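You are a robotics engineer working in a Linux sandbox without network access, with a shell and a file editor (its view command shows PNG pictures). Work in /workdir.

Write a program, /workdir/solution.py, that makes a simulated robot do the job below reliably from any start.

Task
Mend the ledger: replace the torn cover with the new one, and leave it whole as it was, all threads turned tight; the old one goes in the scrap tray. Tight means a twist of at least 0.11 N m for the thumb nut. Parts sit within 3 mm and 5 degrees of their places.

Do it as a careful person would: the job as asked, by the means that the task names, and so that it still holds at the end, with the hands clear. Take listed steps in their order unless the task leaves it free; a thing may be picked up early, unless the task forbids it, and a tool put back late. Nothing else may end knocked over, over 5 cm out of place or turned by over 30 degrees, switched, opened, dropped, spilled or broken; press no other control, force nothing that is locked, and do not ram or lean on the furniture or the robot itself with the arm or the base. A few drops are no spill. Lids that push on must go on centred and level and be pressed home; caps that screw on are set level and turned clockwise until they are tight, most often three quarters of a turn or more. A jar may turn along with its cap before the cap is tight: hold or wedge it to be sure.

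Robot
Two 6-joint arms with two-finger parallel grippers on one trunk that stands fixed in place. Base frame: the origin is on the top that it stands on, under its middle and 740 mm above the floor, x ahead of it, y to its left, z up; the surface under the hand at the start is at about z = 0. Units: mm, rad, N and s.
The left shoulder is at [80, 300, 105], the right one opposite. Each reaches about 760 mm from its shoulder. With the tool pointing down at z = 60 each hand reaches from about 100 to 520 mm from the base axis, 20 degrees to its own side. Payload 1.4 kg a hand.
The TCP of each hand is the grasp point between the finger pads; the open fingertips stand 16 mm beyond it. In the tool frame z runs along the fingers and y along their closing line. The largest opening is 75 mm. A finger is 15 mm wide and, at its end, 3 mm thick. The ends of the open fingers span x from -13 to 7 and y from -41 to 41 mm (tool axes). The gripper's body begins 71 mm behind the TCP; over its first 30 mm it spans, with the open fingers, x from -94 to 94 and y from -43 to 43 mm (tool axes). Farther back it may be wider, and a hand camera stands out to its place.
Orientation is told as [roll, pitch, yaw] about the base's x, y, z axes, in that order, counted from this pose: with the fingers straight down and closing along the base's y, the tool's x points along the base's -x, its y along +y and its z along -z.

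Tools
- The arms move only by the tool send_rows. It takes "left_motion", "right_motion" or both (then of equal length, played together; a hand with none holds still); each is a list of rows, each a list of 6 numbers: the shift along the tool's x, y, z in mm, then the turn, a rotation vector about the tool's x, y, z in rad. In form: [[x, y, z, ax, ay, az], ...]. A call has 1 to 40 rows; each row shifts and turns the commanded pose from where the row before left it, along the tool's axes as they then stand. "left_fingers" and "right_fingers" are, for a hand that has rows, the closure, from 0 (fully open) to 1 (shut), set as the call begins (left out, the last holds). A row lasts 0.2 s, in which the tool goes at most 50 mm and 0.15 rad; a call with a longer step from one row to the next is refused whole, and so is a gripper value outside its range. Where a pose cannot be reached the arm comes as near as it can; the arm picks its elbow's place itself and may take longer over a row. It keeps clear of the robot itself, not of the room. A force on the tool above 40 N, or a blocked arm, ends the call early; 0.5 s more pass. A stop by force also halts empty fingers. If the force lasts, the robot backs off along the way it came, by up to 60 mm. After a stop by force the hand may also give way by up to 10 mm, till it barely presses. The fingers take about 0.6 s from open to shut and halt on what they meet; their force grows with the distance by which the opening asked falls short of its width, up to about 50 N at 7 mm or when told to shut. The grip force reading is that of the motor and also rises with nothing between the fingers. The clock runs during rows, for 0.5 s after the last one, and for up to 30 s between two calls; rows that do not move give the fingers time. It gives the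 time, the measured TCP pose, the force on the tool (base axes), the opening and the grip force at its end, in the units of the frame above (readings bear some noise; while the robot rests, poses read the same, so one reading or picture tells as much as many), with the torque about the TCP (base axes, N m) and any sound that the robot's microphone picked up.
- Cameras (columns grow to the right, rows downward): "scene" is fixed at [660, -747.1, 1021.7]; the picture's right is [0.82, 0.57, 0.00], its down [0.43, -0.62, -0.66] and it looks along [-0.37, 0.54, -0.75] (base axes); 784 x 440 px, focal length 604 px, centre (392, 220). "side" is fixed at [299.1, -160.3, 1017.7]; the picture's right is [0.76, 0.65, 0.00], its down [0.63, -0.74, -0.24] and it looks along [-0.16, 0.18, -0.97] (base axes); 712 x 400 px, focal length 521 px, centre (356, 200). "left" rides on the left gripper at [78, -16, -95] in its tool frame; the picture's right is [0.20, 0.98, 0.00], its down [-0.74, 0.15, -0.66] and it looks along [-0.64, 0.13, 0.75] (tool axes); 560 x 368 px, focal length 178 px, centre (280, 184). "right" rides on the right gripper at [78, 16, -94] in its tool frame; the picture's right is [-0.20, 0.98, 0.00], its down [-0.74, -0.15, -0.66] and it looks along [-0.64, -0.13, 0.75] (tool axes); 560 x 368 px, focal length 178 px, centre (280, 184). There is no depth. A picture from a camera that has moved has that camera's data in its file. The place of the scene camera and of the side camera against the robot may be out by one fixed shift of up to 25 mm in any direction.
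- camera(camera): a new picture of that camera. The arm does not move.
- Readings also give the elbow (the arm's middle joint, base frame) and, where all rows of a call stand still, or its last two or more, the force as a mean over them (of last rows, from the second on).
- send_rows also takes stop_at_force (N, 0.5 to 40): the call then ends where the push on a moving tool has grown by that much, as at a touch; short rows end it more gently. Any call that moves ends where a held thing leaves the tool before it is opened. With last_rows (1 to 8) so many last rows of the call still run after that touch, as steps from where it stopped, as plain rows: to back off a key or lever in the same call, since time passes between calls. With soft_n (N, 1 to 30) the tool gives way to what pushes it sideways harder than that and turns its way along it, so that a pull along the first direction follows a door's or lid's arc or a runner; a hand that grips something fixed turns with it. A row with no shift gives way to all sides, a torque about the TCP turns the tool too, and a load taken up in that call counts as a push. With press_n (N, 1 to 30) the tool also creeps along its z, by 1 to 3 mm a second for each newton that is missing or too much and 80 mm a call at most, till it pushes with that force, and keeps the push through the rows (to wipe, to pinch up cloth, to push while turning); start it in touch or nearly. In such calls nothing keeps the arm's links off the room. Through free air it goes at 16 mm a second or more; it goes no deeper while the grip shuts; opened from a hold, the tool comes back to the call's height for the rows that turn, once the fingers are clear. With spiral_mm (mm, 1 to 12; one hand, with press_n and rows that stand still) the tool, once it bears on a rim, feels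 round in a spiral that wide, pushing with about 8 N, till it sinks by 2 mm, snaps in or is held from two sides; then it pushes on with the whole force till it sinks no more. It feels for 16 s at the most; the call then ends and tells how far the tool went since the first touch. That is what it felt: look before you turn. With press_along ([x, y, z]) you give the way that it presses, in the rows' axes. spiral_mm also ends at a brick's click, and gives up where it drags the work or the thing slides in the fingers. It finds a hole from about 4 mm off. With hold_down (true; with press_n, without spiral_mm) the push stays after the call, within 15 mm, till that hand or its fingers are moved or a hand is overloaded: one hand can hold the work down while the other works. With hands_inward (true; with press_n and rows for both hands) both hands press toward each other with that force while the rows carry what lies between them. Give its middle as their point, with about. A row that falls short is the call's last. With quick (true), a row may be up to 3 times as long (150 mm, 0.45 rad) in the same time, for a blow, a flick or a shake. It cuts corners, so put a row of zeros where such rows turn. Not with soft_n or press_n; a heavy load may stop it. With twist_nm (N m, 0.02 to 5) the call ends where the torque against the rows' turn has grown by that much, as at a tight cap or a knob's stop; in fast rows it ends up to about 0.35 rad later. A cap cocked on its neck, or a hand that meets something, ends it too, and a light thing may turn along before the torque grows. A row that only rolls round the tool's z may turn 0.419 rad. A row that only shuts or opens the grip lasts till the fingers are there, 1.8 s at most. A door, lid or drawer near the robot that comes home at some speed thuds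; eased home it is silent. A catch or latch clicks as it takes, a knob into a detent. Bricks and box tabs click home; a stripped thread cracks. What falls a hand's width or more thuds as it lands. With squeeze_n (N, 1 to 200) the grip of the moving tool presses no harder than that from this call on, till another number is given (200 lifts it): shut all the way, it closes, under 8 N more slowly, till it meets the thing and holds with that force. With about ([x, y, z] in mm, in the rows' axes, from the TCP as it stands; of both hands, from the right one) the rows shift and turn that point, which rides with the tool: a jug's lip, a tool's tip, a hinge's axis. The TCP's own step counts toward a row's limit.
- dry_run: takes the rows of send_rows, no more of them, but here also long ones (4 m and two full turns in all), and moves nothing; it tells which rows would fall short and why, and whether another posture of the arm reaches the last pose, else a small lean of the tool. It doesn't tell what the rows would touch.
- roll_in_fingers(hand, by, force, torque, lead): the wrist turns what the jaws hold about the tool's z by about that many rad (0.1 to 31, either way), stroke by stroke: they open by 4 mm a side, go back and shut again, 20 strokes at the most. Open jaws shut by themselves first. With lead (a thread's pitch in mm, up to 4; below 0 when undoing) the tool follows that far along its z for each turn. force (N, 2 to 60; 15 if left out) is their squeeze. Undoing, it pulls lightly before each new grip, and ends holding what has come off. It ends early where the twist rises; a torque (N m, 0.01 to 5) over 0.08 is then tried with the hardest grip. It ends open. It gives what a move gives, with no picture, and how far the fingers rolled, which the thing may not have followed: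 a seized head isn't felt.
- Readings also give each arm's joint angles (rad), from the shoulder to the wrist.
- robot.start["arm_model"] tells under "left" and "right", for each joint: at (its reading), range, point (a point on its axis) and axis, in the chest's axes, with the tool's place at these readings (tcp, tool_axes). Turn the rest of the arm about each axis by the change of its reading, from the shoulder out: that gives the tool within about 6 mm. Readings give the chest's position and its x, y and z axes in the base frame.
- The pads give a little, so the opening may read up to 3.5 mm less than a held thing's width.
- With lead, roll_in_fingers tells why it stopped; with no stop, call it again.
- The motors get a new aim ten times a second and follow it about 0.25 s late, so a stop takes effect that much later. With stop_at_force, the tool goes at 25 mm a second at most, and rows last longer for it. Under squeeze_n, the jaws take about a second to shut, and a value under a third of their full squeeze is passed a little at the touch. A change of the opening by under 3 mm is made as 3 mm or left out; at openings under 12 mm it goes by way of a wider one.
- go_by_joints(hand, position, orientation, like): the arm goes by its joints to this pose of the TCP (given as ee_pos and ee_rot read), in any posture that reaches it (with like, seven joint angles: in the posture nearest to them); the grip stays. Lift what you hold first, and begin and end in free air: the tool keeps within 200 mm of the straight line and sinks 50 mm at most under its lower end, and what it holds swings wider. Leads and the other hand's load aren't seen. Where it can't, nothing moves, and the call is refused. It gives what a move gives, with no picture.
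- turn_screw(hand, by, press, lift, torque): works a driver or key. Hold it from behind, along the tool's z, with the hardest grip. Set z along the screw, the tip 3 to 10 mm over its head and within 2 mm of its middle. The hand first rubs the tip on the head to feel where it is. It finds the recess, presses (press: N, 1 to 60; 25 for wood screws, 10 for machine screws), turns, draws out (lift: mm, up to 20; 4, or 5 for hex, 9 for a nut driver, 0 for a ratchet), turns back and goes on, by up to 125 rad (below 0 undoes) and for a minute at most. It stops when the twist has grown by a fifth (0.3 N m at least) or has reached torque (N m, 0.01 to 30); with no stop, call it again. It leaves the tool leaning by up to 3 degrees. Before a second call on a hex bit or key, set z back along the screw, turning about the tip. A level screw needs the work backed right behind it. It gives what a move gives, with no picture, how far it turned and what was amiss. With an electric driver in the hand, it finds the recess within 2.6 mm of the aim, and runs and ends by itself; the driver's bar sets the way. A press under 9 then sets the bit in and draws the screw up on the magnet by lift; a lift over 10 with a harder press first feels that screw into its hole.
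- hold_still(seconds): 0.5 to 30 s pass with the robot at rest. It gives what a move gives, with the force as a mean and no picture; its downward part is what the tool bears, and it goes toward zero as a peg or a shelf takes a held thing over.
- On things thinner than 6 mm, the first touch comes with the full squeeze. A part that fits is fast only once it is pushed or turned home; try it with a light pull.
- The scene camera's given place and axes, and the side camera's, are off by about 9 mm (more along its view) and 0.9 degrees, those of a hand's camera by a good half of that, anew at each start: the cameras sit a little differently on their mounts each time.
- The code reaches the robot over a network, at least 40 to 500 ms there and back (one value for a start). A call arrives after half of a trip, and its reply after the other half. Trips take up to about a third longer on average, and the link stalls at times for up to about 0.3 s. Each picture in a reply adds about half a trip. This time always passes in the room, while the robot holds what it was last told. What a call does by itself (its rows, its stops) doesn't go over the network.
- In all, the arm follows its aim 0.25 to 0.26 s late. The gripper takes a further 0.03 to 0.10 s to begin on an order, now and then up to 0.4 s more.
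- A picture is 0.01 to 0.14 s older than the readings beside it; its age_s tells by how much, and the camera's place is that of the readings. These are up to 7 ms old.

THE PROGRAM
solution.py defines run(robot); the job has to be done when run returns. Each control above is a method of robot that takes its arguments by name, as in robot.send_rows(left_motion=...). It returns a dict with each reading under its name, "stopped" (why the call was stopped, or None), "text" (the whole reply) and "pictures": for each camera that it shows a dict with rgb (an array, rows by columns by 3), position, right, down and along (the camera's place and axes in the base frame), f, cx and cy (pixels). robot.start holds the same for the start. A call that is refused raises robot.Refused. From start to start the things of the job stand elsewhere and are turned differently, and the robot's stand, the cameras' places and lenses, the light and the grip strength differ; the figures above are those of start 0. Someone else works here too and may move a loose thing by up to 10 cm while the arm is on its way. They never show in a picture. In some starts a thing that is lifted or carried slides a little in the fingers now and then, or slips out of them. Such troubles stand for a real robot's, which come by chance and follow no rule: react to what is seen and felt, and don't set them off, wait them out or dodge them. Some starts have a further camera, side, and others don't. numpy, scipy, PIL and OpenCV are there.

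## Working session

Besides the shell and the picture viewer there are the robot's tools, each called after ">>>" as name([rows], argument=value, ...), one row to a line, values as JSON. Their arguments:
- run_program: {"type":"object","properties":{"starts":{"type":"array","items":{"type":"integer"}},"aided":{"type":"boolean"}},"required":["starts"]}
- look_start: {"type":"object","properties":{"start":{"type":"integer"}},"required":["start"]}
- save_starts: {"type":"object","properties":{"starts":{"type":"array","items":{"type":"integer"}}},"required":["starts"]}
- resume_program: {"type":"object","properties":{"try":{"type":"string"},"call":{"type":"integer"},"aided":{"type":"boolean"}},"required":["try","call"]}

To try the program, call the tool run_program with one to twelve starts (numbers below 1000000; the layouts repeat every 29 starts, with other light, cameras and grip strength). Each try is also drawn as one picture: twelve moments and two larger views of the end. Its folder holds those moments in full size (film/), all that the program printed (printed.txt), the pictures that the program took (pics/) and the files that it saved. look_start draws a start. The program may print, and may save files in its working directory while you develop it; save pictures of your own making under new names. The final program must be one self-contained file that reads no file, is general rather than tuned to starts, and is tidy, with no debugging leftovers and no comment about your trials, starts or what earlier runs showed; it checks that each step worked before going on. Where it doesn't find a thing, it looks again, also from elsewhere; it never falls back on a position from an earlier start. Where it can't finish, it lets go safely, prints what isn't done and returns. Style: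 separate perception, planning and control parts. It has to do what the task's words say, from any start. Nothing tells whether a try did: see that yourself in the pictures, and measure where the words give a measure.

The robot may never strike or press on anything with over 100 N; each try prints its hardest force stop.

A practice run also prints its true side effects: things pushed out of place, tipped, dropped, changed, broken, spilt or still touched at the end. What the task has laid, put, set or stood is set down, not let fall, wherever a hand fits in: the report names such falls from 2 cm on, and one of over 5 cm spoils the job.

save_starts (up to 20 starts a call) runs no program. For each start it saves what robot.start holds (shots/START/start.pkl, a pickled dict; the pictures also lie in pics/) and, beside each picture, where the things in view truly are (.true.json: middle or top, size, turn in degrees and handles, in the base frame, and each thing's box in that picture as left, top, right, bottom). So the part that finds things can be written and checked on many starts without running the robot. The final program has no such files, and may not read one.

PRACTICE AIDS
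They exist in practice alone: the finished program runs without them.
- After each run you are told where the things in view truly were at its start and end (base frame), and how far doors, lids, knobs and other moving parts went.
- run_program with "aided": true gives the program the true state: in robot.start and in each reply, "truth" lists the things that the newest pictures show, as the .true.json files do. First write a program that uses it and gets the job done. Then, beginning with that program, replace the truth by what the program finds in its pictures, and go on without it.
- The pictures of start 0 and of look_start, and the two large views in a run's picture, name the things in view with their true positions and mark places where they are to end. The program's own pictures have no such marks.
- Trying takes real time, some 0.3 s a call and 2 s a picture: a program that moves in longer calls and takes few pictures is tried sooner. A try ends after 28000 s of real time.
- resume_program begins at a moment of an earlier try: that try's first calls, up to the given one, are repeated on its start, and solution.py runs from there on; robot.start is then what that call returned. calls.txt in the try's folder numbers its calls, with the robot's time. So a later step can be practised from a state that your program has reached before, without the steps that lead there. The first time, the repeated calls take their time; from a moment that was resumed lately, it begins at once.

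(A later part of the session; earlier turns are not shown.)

```bash
cd /workdir && cat dev/res.py && cat dev/mk.sh && ls runs | tail -20 && wc -l src/*.py
```

```text
RESUME=[('048_start179',336),('048_start180',147)]
HOOK[0]=lambda job:[job.find(n) for n in job.world.nuts if n.astray]
STOP[0]=lambda job,st: st[0].__name__ not in('recover_nut',)
#!/bin/bash
cd /workdir; cat src/*.py "$@" > solution.py; python3 -m py_compile solution.py
049_start191
049_start192
050_start189
061_start172
062_start179
063_start180
064_start179
065_start180
066_start1000
066_start1003
066_start1023
066_start1036
066_start1038
066_start1080
066_start1097
066_start1106
066_start1134
066_start1188
066_start1198
066_start189
   100 src/a_geometry.py
    87 src/b_kinematics.py
   261 src/c_things.py
   243 src/d_edges.py
   134 src/e_search.py
   130 src/f_calibration.py
   270 src/g_world.py
   428 src/h_planning.py
   316 src/i_control.py
   539 src/j_task.py
  2508 total
```

```bash
cd /workdir && cat dev/debug.py && grep -E "STEP|!!" runs/066_start1038/trace.txt | tail -40
```

```text
# ---- development only ----
import functools,pickle,traceback,sys,time
class Logger:
    def __init__(s,robot): s.r=robot;s.start=robot.start;s.Refused=robot.Refused;s.log=[('start',{},robot.start)];s.truth=robot.start.get('truth');s.t=0
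    def __getattr__(s,name):
        def f(**k):
            r=getattr(s.r,name)(**k);s.log.append((name,k,r));s.truth=r.get('truth',s.truth);s.t=r.get('time',s.t);return r
        return f
def tilt_of(pose): return float(np.arccos(min(1.0,abs(pose[2,2]))))
OUT=[];LOG=[None]
def say(*a): OUT.append(f'{len(LOG[0].log)-1:3d} '+' '.join(str(x) for x in a))
def P(T): return 'None' if T is None else '(%.1f %.1f %.1f y%.1f t%.1f)'%(*T[:3,3],np.degrees(yaw_of(T) if T[2,2]>0 else tool_yaw(T)),np.degrees(tilt_of(T)))
def TW(e): return '[%.1f %.1f %.1f | %.1f %.1f %.1f]'%(*e[:3],*np.degrees(e[3:]))
def tru(name): return ' '.join('<%g %g %g y%g t%g>'%(*t['centre'][:2],t['foot_top_z'][0],t['yaw'],t['tilt']) for t in (LOG[0].truth or []) if name in t['name'])
def wrapm(cls,name,after,before=None):
    old=getattr(cls,name)
    @functools.wraps(old)
    def new(*a,**k):
        if before: before(*a,**k)
        r=old(*a,**k)
        if after: after(r,*a,**k)
        return r
    setattr(cls,name,new)
FITS=[]
ALL=[]
_fo=fit_outline
def fit_outline(o,p,g,sp,st=0):
    f=_fo(o,p,g,sp,st);FITS.append(f)
    ALL.append(dict(call=getattr(p,'call',-1),edges=dict(vars(o.edges)),blocks=o.blocks,guess=g,spread=sp,stage=st,pose=f.pose,matched=f.matched,share=f.share,hidden=np.packbits(p.hidden),cam=p.pose.copy()));return f
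wrapm(Arm,'view',lambda v,a:setattr(v,'call',len(LOG[0].log)-1))
wrapm(World,'sight',lambda r,w,v,t,loaded=False:say('sight',v.side[0],t.name,r,'SIDE' if t.is_on_side else '' if t.is_upright else 'HOLE',P(t.pose) if r else '',' '.join('%d/%.2f'%(f.matched,f.share) for f in FITS),tru(t.name) if r else ''),lambda *a,**k:FITS.clear())
wrapm(World,'sight_held',lambda r,w,v,t,h:say('held',t.name,None if r is None else TW(twist_of(inverse(h)@r)),tru(t.name)))
wrapm(World,'sight_nut_on_post',lambda r,w,v,p:say('nut on post',r and '%.1f'%r,'exp',w.nut_heights[p] and '%.1f'%w.nut_heights[p],tru('nut')))
def _send(r,a,c,**k):
    a.reply=LOG[0].log[-1][2]
    o={x:y for x,y in k.items() if x in('opening','stop_at_force','twist_nm','press_n','spiral_mm') and y is not None}
    e=twist_of(inverse(a.command)@a.read)
    if (o and not k.get('quick')) or r or VERBOSE or (k.get('rest')==3): say('  send',a.side[0],o,P(a.pose),'lag',TW(e),'F',a.force,'M',a.moment,'w',a.opening,'STOP '+str(a.reply['stopped'])[11:75] if r else '')
    x=[l for l in a.reply['text'].split('\n') if not l.startswith(('left','right','chest','time','stopped'))]
    if x: say('   text',' / '.join(x)[:300])
VERBOSE=False
wrapm(Arm,'send',_send)
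wrapm(NutTurner,'comes_up',lambda r,t:say('comes_up',r,P(t.arm.pose),t.arm.force,tru('nut')))
wrapm(NutTurner,'wind_up',lambda r,t:say('twist',r,[x[2]['left_moment'][2] for x in LOG[0].log[-14:] if 'left_moment' in x[2]],t.frictions and np.median(t.frictions),'h %.2f'%t.height,tru('nut'),tru('ledger')))
wrapm(Arm,'settle',lambda r,a,p,*x,**k:say('  settled',TW(a.miss(p))))
wrapm(Arm,'reset_command',None,lambda a:say('  reset',TW(twist_of(inverse(a.command)@a.read))))
for n in[n for n in vars(Job) if not n.startswith('_') and n not in('next_step','mend','turner_at','confirm','left_undone') and callable(getattr(Job,n))]+['find','close_in','carry','set_down','survey','put_aside','clear_hands']:
    wrapm(Job if n in vars(Job) else Hands,n,None,lambda s,*a,n=n,**k:say('==',n,'t=%.0f'%LOG[0].t,*[getattr(x,'name',getattr(x,'side',x)) for x in a if isinstance(x,(int,str,Thing,Arm))]))
_pcm=plan_cover_move
def plan_cover_move(*a):
    t=time.time();m=_pcm(*a);say('plan',m and (m.side,'%.0f'%np.degrees(tool_yaw(m.grip)),P(m.goal),m.is_last),'%.1fs'%(time.time()-t));return m
_run=run;_ti=Trouble.__init__
def _tinit(s,*a): _ti(s,*a);say('!! trouble',*a)
Trouble.__init__=_tinit
JOBS=[];wrapm(Hands,'__init__',lambda r,s,*a:JOBS.append(s))
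import copy,glob,os
RESUME=None
SNAP={}
def THINGS(w): return [w.torn,w.new,w.ledger,w.tray]+w.nuts
def snapshot(job):
    w=job.world
    return copy.deepcopy(dict(call=len(LOG[0].log)-1+OFFSET[0],cal={k:v for k,v in vars(job.calibration).items() if k!='chains'},table=w.green,lain=w.lain,heights=w.nut_heights,
        things=[{k:getattr(t,k) for k in('level','pose','landmark','on_ledger','astray','is_upright','is_on_side','refuge')} for t in THINGS(w)],
        arms={h:{k:v for k,v in vars(a).items() if k not in('robot','calibration','chain','reach','held','reply','world')} for h,a in job.arms.items()},
        job={k:v for k,v in vars(job).items() if isinstance(v,(bool,int,float,set,tuple))}))
def restore(job,S):
    w=job.world;vars(job.calibration).update(S['cal']);w.green=S['table'];w.lain=S.get('lain',w.lain);vars(job).update(S['job']);w.nut_heights=S.get('heights',[None,None])
    for h,a in job.arms.items(): vars(a).update(S['arms'][h])
    for t,d in zip(THINGS(w),S['things']): vars(t).update(d)
    for c in(w.torn,w.new): dress_cover(c,w.nut_heights if c.on_ledger else None)
    for n in w.nuts: dress_nut(n,n.is_on_side)
OFFSET=[0];_next=Job.next_step;K=[0];STOP=[None];HOOK=[None]
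class Enough(BaseException): pass
def next_step(job):
    if RESUME and K[0]==0:
        S=pickle.load(open(glob.glob(f'/workdir/runs/{RESUME[0]}/snap.pkl')[0],'rb'));S=[s for s in S.values() if s['call']==RESUME[1]][-1];restore(job,S);OFFSET[0]=S['call'];K[0]=1
        if HOOK[0]: HOOK[0](job)
    call=len(LOG[0].log)-1+OFFSET[0];st=_next(job)
    if call not in SNAP:
        SNAP[call]=snapshot(job);say('STEP',st and st[0].__name__,'at call',call);pickle.dump(SNAP,open('snap.pkl','wb'))
    if STOP[0] and st and STOP[0](job,st): return None
    return st
Job.next_step=next_step
def run(robot):
    np.set_printoptions(suppress=True,precision=2,linewidth=200)
    robot=LOG[0]=Logger(robot);t0=time.time()
    global RESUME
    if isinstance(RESUME,list):
        def gap(c):
            S=pickle.load(open(f'/workdir/runs/{c[0]}/snap.pkl','rb'))[c[1]];return sum(distance(S['arms'][h]['read'],read_pose(robot.start,h)) for h in('left','right'))
        RESUME=min(RESUME,key=gap);print(RESUME)
    if RESUME: OFFSET[0]=RESUME[1];robot.start=pickle.load(open(f'/workdir/runs/{RESUME[0]}/start.pkl','rb'));robot.log[0]=('start',{},robot.start)
    pickle.dump(robot.start,open('start.pkl','wb'))
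    try: _run(robot)
    except Enough: pass
    except Exception: OUT.append(''.join(l+'\n' for l in traceback.format_exc().split('\n') if 'File' in l and 'in new' not in l or l[:1] not in ' '));print(traceback.format_exc()[-200:])
    finally:
        open('trace.txt','w').write('\n'.join(OUT)+'\n')
        for n,k,r in robot.log:
            for p in r.get('pictures',{}).values(): p['rgb']=np.asarray(p['rgb'],np.uint8)
        pickle.dump(robot.log,open('log.pkl','wb'));pickle.dump(ALL,open('fits.pkl','wb'))
        if JOBS:
            w=JOBS[0].world;np.save('table.npy',w.green);print('calls',len(robot.log),'sim %.0f'%robot.t,'real %.0f'%(time.time()-t0),'troubles',sum('!!' in l for l in OUT))
  0 STEP survey at call 0
 22 STEP take_nut_off at call 22
 79 !! trouble the thumb nut slipped from the left hand
 81 STEP recover_nut at call 81
 83 STEP recover_nut at call 83
 83 !! trouble no hand can take the thumb nut
 84 STEP recover_nut at call 84
 86 STEP recover_nut at call 86
 86 !! trouble no hand can take the thumb nut
 87 STEP recover_nut at call 87
 89 STEP recover_nut at call 89
 89 !! trouble no hand can take the thumb nut
 90 STEP recover_nut at call 90
 92 STEP recover_nut at call 92
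 92 !! trouble no hand can take the thumb nut
 93 STEP recover_nut at call 93
 95 STEP recover_nut at call 95
 95 !! trouble no hand can take the thumb nut
 96 STEP recover_nut at call 96
 98 STEP recover_nut at call 98
 98 !! trouble no hand can take the thumb nut
 99 STEP recover_nut at call 99
101 STEP recover_nut at call 101
101 !! trouble no hand can take the thumb nut
102 STEP recover_nut at call 102
104 STEP recover_nut at call 104
104 !! trouble no hand can take the thumb nut
105 STEP recover_nut at call 105
107 STEP recover_nut at call 107
107 !! trouble no hand can take the thumb nut
```

```bash
cd /workdir && cat > dev/res.py <<'EOF'
RESUME=('066_start1038',83)
STOP[0]=lambda job,st: st[0].__name__ not in('recover_nut',)
EOF
dev/mk.sh dev/debug.py dev/res.py && echo ok
```

```text
ok
```

>>> resume_program(try="066_start1038", call=83, aided=true)

```text
start 1038: the program ran to its end; ended at 505 s after 117 calls; force stops 0; side effects: none; picture: runs/067_start1038/film.png
truly, at the start (base frame, mm): post-bound ledger middle [193.0, -13.0, 23.0], turned 71.0 degrees; new cover middle [264.0, -289.0, 6.0], turned -86.0 degrees; thumb nut middle [282.0, 31.0, 46.0], turned 71.0 degrees; thumb nut middle [149.0, 76.0, 46.0], turned 71.0 degrees; torn cover middle [193.0, -12.0, 33.0], turned 71.0 degrees; scrap top [255.0, 245.0, 4.0], turned 90.0 degrees; scrap tray middle [255.0, 245.0, 14.0], turned 90.0 degrees; pocket volume middle [255.0, -484.0, 62.0], turned 90.0 degrees; pocket volume middle [255.0, -538.0, 62.0], turned 90.0 degrees; sorting stand middle [255.0, -565.0, 19.0], turned 90.0 degrees; pocket volume middle [255.0, -592.0, 62.0], turned -90.0 degrees; pocket volume middle [255.0, -646.0, 62.0], turned 90.0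 degrees
truly, at the end (base frame, mm): post-bound ledger middle [195.0, -12.0, 23.0], turned 71.0 degrees; new cover middle [264.0, -289.0, 6.0], turned -86.0 degrees; thumb nut middle [284.0, 30.0, 46.0], turned 71.0 degrees; thumb nut middle [235.0, 74.0, 12.0], turned -12.0 degrees; torn cover middle [195.0, -12.0, 33.0], turned 71.0 degrees; scrap top [255.0, 245.0, 4.0], turned 90.0 degrees; pocket volume middle [255.0, -484.0, 62.0], turned 90.0 degrees; scrap tray middle [255.0, 245.0, 14.0], turned 90.0 degrees; pocket volume middle [255.0, -538.0, 62.0], turned 90.0 degrees; pocket volume middle [255.0, -592.0, 62.0], turned -90.0 degrees; sorting stand middle [255.0, -565.0, 19.0], turned 90.0 degrees; pocket volume middle [255.0, -646.0, 62.0], turned 90.0 degrees
the thumb nut is not where it was
the thumb nut is not where it was
the fingers did not close on the thumb nut
the fingers did not close on the thumb nut
the thumb nut is not where it was
the thumb nut is not where it was
the thumb nut is not where it was
the fingers did not close on the thumb nut
the fingers did not close on the thumb nut
Not done: the torn cover is not in the scrap tray; the new cover is not on the ledger; the thumb nuts are not both tight on the new cover
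calls 118 sim 505 real 172 troubles 9
```

```bash
cd /workdir && cat runs/067_start1038/trace.txt | cut -c1-230 | head -90
```

```text
  0 STEP recover_nut at call 83
  0 == recover_nut t=0 0
  0 == pick_nut t=0 thumb nut
  2 sight l thumb nut True SIDE (206.9 88.6 -0.0 y24.6 t0.0) 24/1.00 <284 30 39 y71 t0> <204 87 -4 y102 t86>
  2 == close_in t=257 left thumb nut
  3   send l {'opening': 40.0} (207.6 91.1 82.2 y64.0 t0.2) lag [0.7 0.1 -0.3 | -0.1 -0.1 0.0] F [ 1.11 -1.41  0.89] M [0.02 0.04 0.  ] w 39.6 
  5 sight l thumb nut True  (287.2 31.4 37.3 y-0.0 t0.0) 15/0.58 13/0.54 14/0.58 10/0.42 12/0.46 16/0.62 13/0.54 16/0.67 22/1.00 <284 30 39 y71 t0> <204 87 -4 y102 t86>
  5 !! trouble the thumb nut is not where it was
  5 == clear_hands t=267
  6   send l {'opening': 42} (207.4 92.5 44.1 y64.6 t0.1) lag [-0.2 0.9 -0.8 | 0.1 0.1 -0.5] F [ 0.45 -0.78  0.64] M [ 0.    0.   -0.02] w 42.8 
  7 STEP recover_nut at call 90
  7 == find t=271 thumb nut
  9 sight l thumb nut True  (280.5 34.7 52.0 y-0.0 t0.0) 18/0.75 16/0.67 18/0.69 14/0.54 14/0.58 15/0.58 19/0.79 23/1.00 <284 30 39 y71 t0> <204 87 -4 y102 t86>
  9 STEP recover_nut at call 92
  9 == recover_nut t=278 0
  9 == pick_nut t=278 thumb nut
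  9 == close_in t=278 left thumb nut
 10   send l {'opening': 40.0} (282.5 36.8 92.4 y-49.4 t0.4) lag [0.2 2.1 0.9 | -0.1 0.3 -0.8] F [ 1.32 -1.6   0.71] M [ 0.01  0.02 -0.01] w 39.6 
 11 sight l thumb nut True  (278.6 36.1 52.0 y-0.0 t0.0) 16/0.67 18/0.75 21/0.81 12/0.50 16/0.67 18/0.75 15/0.71 24/1.00 <284 30 39 y71 t0> <204 87 -4 y102 t86>
 13 sight l thumb nut True SIDE (278.1 35.4 41.7 y-0.2 t0.0) 17/0.71 18/0.75 23/0.88 15/0.62 21/0.88 20/0.83 17/0.85 <284 30 39 y71 t0> <204 87 -4 y102 t86>
 13 !! trouble the thumb nut is not where it was
 13 == clear_hands t=283
 14   send l {'opening': 42} (280.3 38.5 75.5 y-49.5 t0.4) lag [0.6 2.1 0.9 | -0.1 0.3 -0.8] F [ 1.04 -1.24  0.32] M [ 0.06 -0.02  0.01] w 42.8 
 15 STEP recover_nut at call 98
 15 == find t=287 thumb nut
 17 sight l thumb nut True SIDE (276.7 39.0 52.0 y-9.4 t0.0) 18/0.75 21/0.88 17/0.65 14/0.54 12/0.50 17/0.65 18/0.75 <284 30 39 y71 t0> <204 87 -4 y102 t86>
 17 STEP recover_nut at call 100
 17 == recover_nut t=289 0
 17 == pick_nut t=289 thumb nut
 17 == close_in t=289 left thumb nut
 18   send l {'opening': 40.0} (276.6 39.1 92.9 y-9.4 t0.2) lag [-0.5 0.7 0.4 | -0.2 0.1 -0.2] F [ 1.55 -1.87  0.45] M [0.02 0.02 0.  ] w 39.6 
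 19 sight l thumb nut True  (276.0 31.5 52.0 y-9.4 t0.0) 17/0.74 17/0.74 12/0.63 15/0.83 18/0.75 15/0.65 19/0.83 21/1.00 <284 30 39 y71 t0> <204 87 -4 y102 t86>
 22 sight l thumb nut True  (274.7 31.0 52.0 y-9.4 t0.0) 16/0.62 15/0.71 16/0.67 16/0.67 4/0.36 19/0.73 16/0.80 24/1.00 <284 30 39 y71 t0> <204 87 -4 y102 t86>
 23   settled [0.5 -0.5 0.7 | 0.1 -0.1 -0.1]
 25   send l {'opening': 0} (273.4 31.3 67.4 y-9.3 t0.2) lag [-0.8 1.5 -1.5 | 0.1 -0.2 -0.6] F [ 0.3  -0.18  0.69] M [ 0.01  0.02 -0.03] w 0.0 
 25 !! trouble the fingers did not close on the thumb nut
 25 == clear_hands t=304
 26   send l {'opening': 42} (273.6 31.1 67.1 y-9.4 t0.1) lag [-1.1 1.3 -1.4 | 0.2 -0.2 -0.5] F [ 1.15 -0.78  0.83] M [0.03 0.03 0.02] w 42.5 
 27 STEP recover_nut at call 110
 27 == find t=307 thumb nut
 29 sight l thumb nut True SIDE (276.0 38.5 52.0 y-14.7 t0.0) 21/0.81 19/0.73 16/0.62 14/0.54 15/0.62 17/0.65 20/0.77 <284 30 39 y71 t0> <204 87 -4 y102 t86>
 29 STEP recover_nut at call 112
 29 == recover_nut t=310 0
 29 == pick_nut t=310 thumb nut
 29 == close_in t=310 left thumb nut
 30   send l {'opening': 40.0} (276.0 38.3 92.1 y-14.9 t0.2) lag [-0.5 0.2 1.1 | -0.0 0.2 0.0] F [ 0.8 -1.4  0.8] M [ 0.04 -0.01 -0.01] w 39.2 
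 31 sight l thumb nut True  (276.0 32.5 52.0 y-14.7 t0.0) 15/0.62 13/0.65 15/0.75 11/0.65 10/0.53 15/0.58 18/0.86 23/1.00 <284 30 39 y71 t0> <204 87 -4 y102 t86>
 34 sight l thumb nut True  (275.0 32.1 52.0 y-14.7 t0.0) 13/0.65 18/0.75 8/0.44 7/0.70 5/0.36 17/0.71 15/0.75 24/1.00 <284 30 39 y71 t0> <204 87 -4 y102 t86>
 35   settled [0.4 0.0 0.1 | 0.1 -0.2 -0.1]
 37   send l {'opening': 0} (273.9 33.2 67.2 y-14.6 t0.3) lag [-0.1 2.5 -0.6 | -0.1 -0.1 -0.5] F [-0.02  0.4   0.13] M [ 0.03  0.   -0.04] w 0.0 
 37 !! trouble the fingers did not close on the thumb nut
 37 == clear_hands t=325
 38   send l {'opening': 42} (274.0 33.1 67.2 y-14.6 t0.3) lag [-0.2 2.5 -0.6 | -0.1 -0.1 -0.6] F [-0.25  0.4   0.03] M [ 0.04  0.   -0.01] w 41.8 
 39 STEP recover_nut at call 122
 39 == find t=328 thumb nut
 42 sight l thumb nut True  (279.6 35.1 52.0 y-14.7 t0.0) 18/0.69 18/0.75 16/0.67 14/0.54 14/0.58 19/0.73 16/0.62 22/1.00 <284 30 39 y71 t0> <204 87 -4 y102 t86>
 42 STEP recover_nut at call 125
 42 == recover_nut t=333 0
 42 == pick_nut t=333 thumb nut
 42 == close_in t=333 left thumb nut
 43   send l {'opening': 40.0} (278.8 34.1 94.4 y-50.0 t0.1) lag [-0.2 -0.5 -0.8 | -0.1 -0.1 -0.5] F [ 0.74 -1.55  1.16] M [0.   0.   0.01] w 38.9 
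 44 sight l thumb nut True  (278.7 36.7 52.0 y-14.7 t0.0) 21/0.88 20/0.83 13/0.54 17/0.71 12/0.50 19/0.73 17/0.71 23/1.00 <284 30 39 y71 t0> <204 87 -4 y102 t86>
 46 sight l thumb nut True SIDE (278.5 35.8 41.8 y4.9 t0.0) 20/0.83 18/0.75 21/0.81 13/0.72 15/0.62 17/0.71 19/0.83 <284 30 39 y71 t0> <204 87 -4 y102 t86>
 46 !! trouble the thumb nut is not where it was
 46 == clear_hands t=338
 47   send l {'opening': 42} (278.0 36.8 75.8 y-49.9 t0.2) lag [0.4 0.0 0.5 | -0.0 0.1 -0.6] F [-0.82  0.41 -0.31] M [-0.02  0.03  0.01] w 41.8 
 48 STEP recover_nut at call 131
 48 == find t=342 thumb nut
 50 sight l thumb nut True SIDE (277.1 39.0 52.0 y168.8 t0.0) 17/0.71 22/0.92 15/0.58 13/0.50 14/0.58 19/0.73 21/0.81 13/0.50 16/0.62 17/0.71 12/0.50 11/0.46 17/0.65 <284 30 39 y71 t0> <204 87 -4 y102 t86>
 50 STEP recover_nut at call 133
 50 == recover_nut t=344 0
 50 == pick_nut t=344 thumb nut
 50 == close_in t=344 left thumb nut
 51   send l {'opening': 40.0} (278.4 41.2 92.2 y-100.2 t0.3) lag [1.8 0.7 1.1 | 0.1 0.4 -0.9] F [ 0.68 -1.05  0.32] M [0.01 0.01 0.03] w 38.9 
 52 sight l thumb nut True SIDE (288.7 5.6 4.0 y147.9 t0.0) 17/0.65 14/0.58 16/0.70 14/0.58 19/0.79 14/0.58 22/0.92 14/0.54 13/0.54 15/0.62 17/0.65 17/0.65 15/0.58 <284 30 39 y71 t0> <204 87 -4 y102 t86>
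 52 !! trouble the thumb nut is not where it was
 52 == clear_hands t=348
 53   send l {'opening': 42} (278.4 41.7 92.1 y-100.2 t0.2) lag [2.1 0.5 1.3 | -0.0 0.2 -0.8] F [ 1.23 -1.23  0.25] M [0.02 0.06 0.03] w 41.8 
 53 STEP recover_nut at call 136
 53 == find t=350 thumb nut
 55 sight l thumb nut False SIDE  12/0.60 14/0.54 0/0.00 0/0.00 0/0.00 0/0.00 10/0.53 16/0.70 9/0.75 
 57 sight l thumb nut False SIDE  5/0.62 12/0.67 
 61 sight l thumb nut False SIDE  12/0.75 0/0.00 
 63 sight l thumb nut False SIDE  15/0.65 9/0.56 
 65 sight l thumb nut True SIDE (206.3 88.0 -0.0 y-156.1 t0.0) 0/0.00 25/0.96 21/0.88 21/0.88 19/0.73 16/0.67 18/0.75 <284 30 39 y71 t0> <204 87 -4 y102 t86>
 65 STEP recover_nut at call 148
 65 == recover_nut t=381 0
 65 == pick_nut t=381 thumb nut
 67 sight l thumb nut True SIDE (206.8 88.3 0.0 y-154.3 t0.0) 24/1.00 <284 30 39 y71 t0> <204 87 -4 y102 t86>
 67 == close_in t=383 left thumb nut
```

View /workdir/runs/067_start1038/film.png

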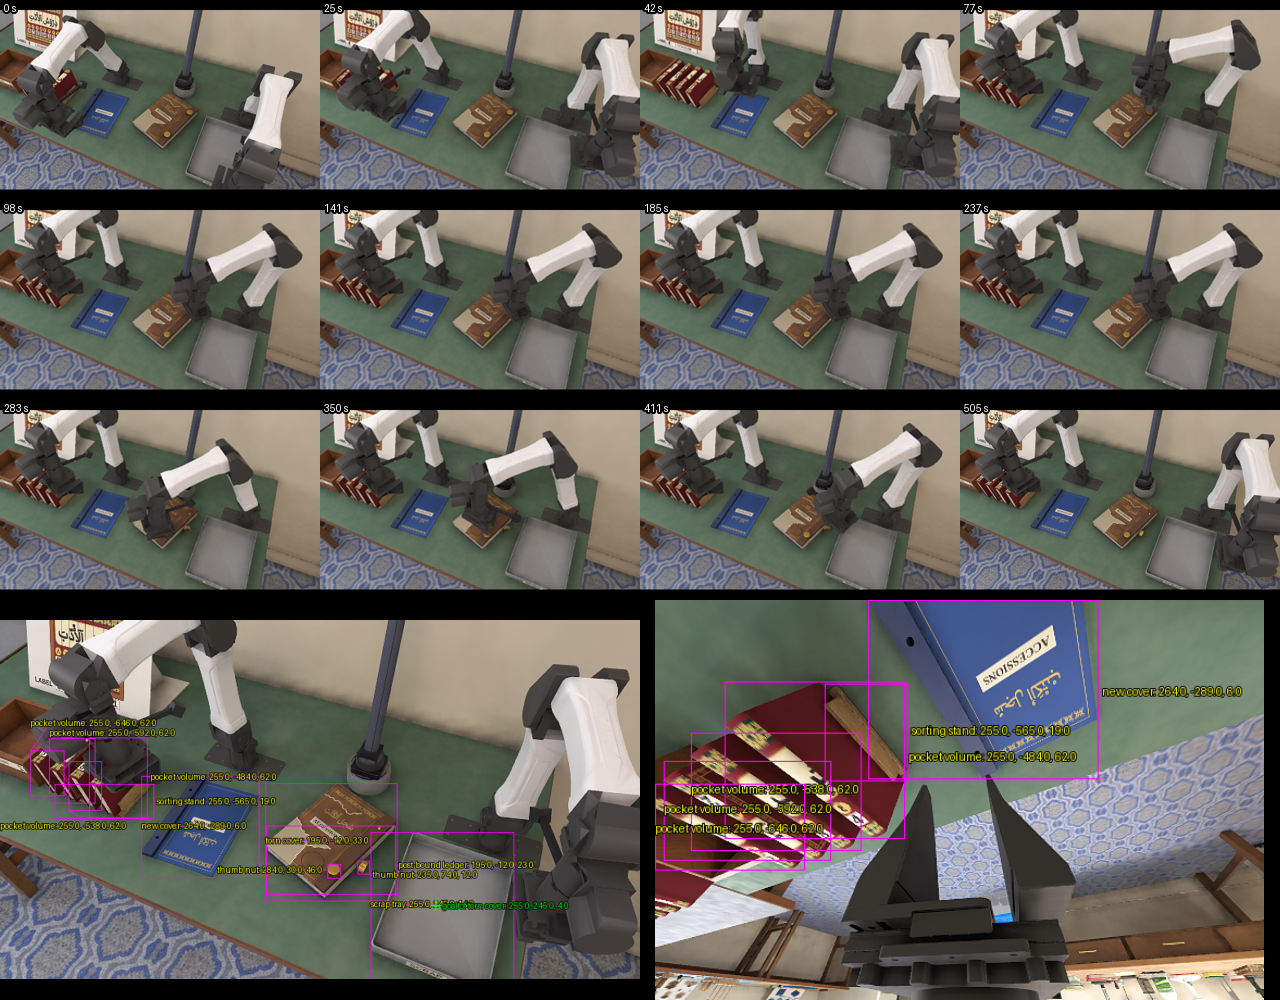

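```bash
cd /workdir && cat runs/067_start1038/trace.txt | cut -c1-230 | sed -n 90,160p
```

```text
 67 == close_in t=383 left thumb nut
 68   send l {'opening': 40.0} (208.4 91.1 81.7 y65.3 t0.3) lag [0.4 -0.6 0.1 | -0.3 -0.1 -0.3] F [ 0.54 -0.92  0.4 ] M [ 0.01  0.03 -0.02] w 38.9 
 70 sight l thumb nut False SIDE  12/0.46 21/0.88 
 70 !! trouble the thumb nut is not where it was
 70 == clear_hands t=393
 71   send l {'opening': 42} (207.7 92.6 43.5 y65.6 t0.1) lag [-0.2 1.0 -0.2 | -0.0 0.1 -0.5] F [ 0.24 -0.72  0.67] M [0.07 0.02 0.02] w 41.8 
 72 STEP recover_nut at call 155
 72 == find t=397 thumb nut
 74 sight l thumb nut True SIDE (206.6 88.4 0.0 y-154.8 t0.0) 21/1.00 <284 30 39 y71 t0> <204 87 -4 y102 t86>
 74 STEP recover_nut at call 157
 74 == recover_nut t=404 0
 74 == pick_nut t=404 thumb nut
 74 == close_in t=404 left thumb nut
 75   send l {'opening': 40.0} (207.8 91.9 81.7 y66.6 t0.4) lag [-0.3 -0.2 0.3 | -0.3 -0.2 -0.3] F [ 0.44 -1.38  0.18] M [-0.04  0.01 -0.04] w 38.9 
 77 sight l thumb nut True HOLE (206.0 93.8 0.0 y-154.8 t0.0) 11/0.92 11/1.00 <284 30 39 y71 t0> <204 87 -4 y102 t86>
 80 sight l thumb nut True HOLE (206.2 95.1 -0.0 y-154.8 t0.0) 5/1.00 9/1.00 <284 30 39 y71 t0> <204 87 -4 y102 t86>
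 81   settled [0.8 0.5 0.1 | -0.0 0.1 -0.2]
 83   send l {'opening': 0} (206.2 99.6 16.1 y66.1 t0.3) lag [-0.3 1.1 -0.4 | -0.1 -0.0 -0.3] F [-0.38  0.17 -0.06] M [ 0.04  0.03 -0.01] w 0.0 
 83 !! trouble the fingers did not close on the thumb nut
 83 == clear_hands t=424
 84   send l {'opening': 42} (206.3 99.6 16.0 y66.2 t0.3) lag [-0.2 1.0 -0.3 | -0.2 -0.0 -0.5] F [-0.7   0.76 -0.07] M [0.01 0.03 0.01] w 42.5 
 85 STEP recover_nut at call 168
 85 == find t=428 thumb nut
 87 sight l thumb nut False HOLE  0/0.00 0/0.00 14/0.54 18/0.75 19/0.73 0/0.00 0/0.00 0/0.00 0/0.00 0/0.00 0/0.00 0/0.00 0/0.00 0/0.00 13/0.57 8/0.89 3/0.12 
 89 sight l thumb nut True HOLE (231.7 72.9 -0.0 y0.0 t0.0) 11/0.46 10/1.00 8/0.80 0/0.00 0/0.00 8/0.67 11/0.85 9/0.82 10/0.91 <284 30 39 y71 t0> <229 74 -2 y-8 t90>
 89 STEP recover_nut at call 172
 89 == recover_nut t=440 0
 89 == pick_nut t=440 thumb nut
 92 sight r new cover True  (262.1 -289.1 0.0 y-86.6 t0.0) 207/0.99 <264 -289 0 y-86 t0>
 94 sight r new cover True  (263.0 -289.8 0.0 y-86.4 t0.0) 208/1.00 <264 -289 0 y-86 t0>
 96 sight r new cover True  (262.1 -289.8 0.0 y-86.6 t0.0) 200/1.00 <264 -289 0 y-86 t0>
 98 sight r new cover True  (262.4 -289.2 0.0 y-86.6 t0.0) 182/0.95 <264 -289 0 y-86 t0>
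100 sight r new cover True  (262.2 -288.9 0.0 y-86.4 t0.0) 203/0.99 <264 -289 0 y-86 t0>
102 sight r thumb nut False HOLE  0/0.00 0/0.00 0/0.00 
104 sight r thumb nut True HOLE (233.9 67.1 20.6 y0.0 t0.0) 13/0.93 0/0.00 10/0.71 0/0.00 0/0.00 11/0.79 0/0.00 10/0.91 <284 30 39 y71 t0> <229 74 -2 y-8 t90>
104 == close_in t=477 right thumb nut
105   send r {'opening': 40.0} (233.0 70.9 84.3 y74.0 t0.2) lag [0.5 1.3 -1.9 | -0.2 -0.1 -0.4] F [-2.  -1.8  0. ] M [0.03 0.01 0.  ] w 40.0 
107 sight r thumb nut False HOLE  0/0.00 0/0.00 4/1.00 
109 sight r thumb nut False HOLE  0/0.00 0/0.00 0/0.00 
112   settled [0.4 0.2 0.3 | -0.0 0.1 -0.0]
114   send r {'opening': 0} (234.8 70.5 37.5 y73.3 t0.1) lag [0.4 0.7 -2.7 | -0.0 -0.1 -0.0] F [-0.01  0.58  0.98] M [-0.05  0.03 -0.01] w 0.0 
114 !! trouble the fingers did not close on the thumb nut
114 == finish t=496
114 == clear_hands t=496
115   send r {'opening': 42} (235.1 71.1 37.5 y73.3 t0.2) lag [-0.2 0.5 -2.5 | -0.0 -0.2 -0.1] F [-0.12 -0.15  0.54] M [-0.02  0.   -0.01] w 41.8 
```

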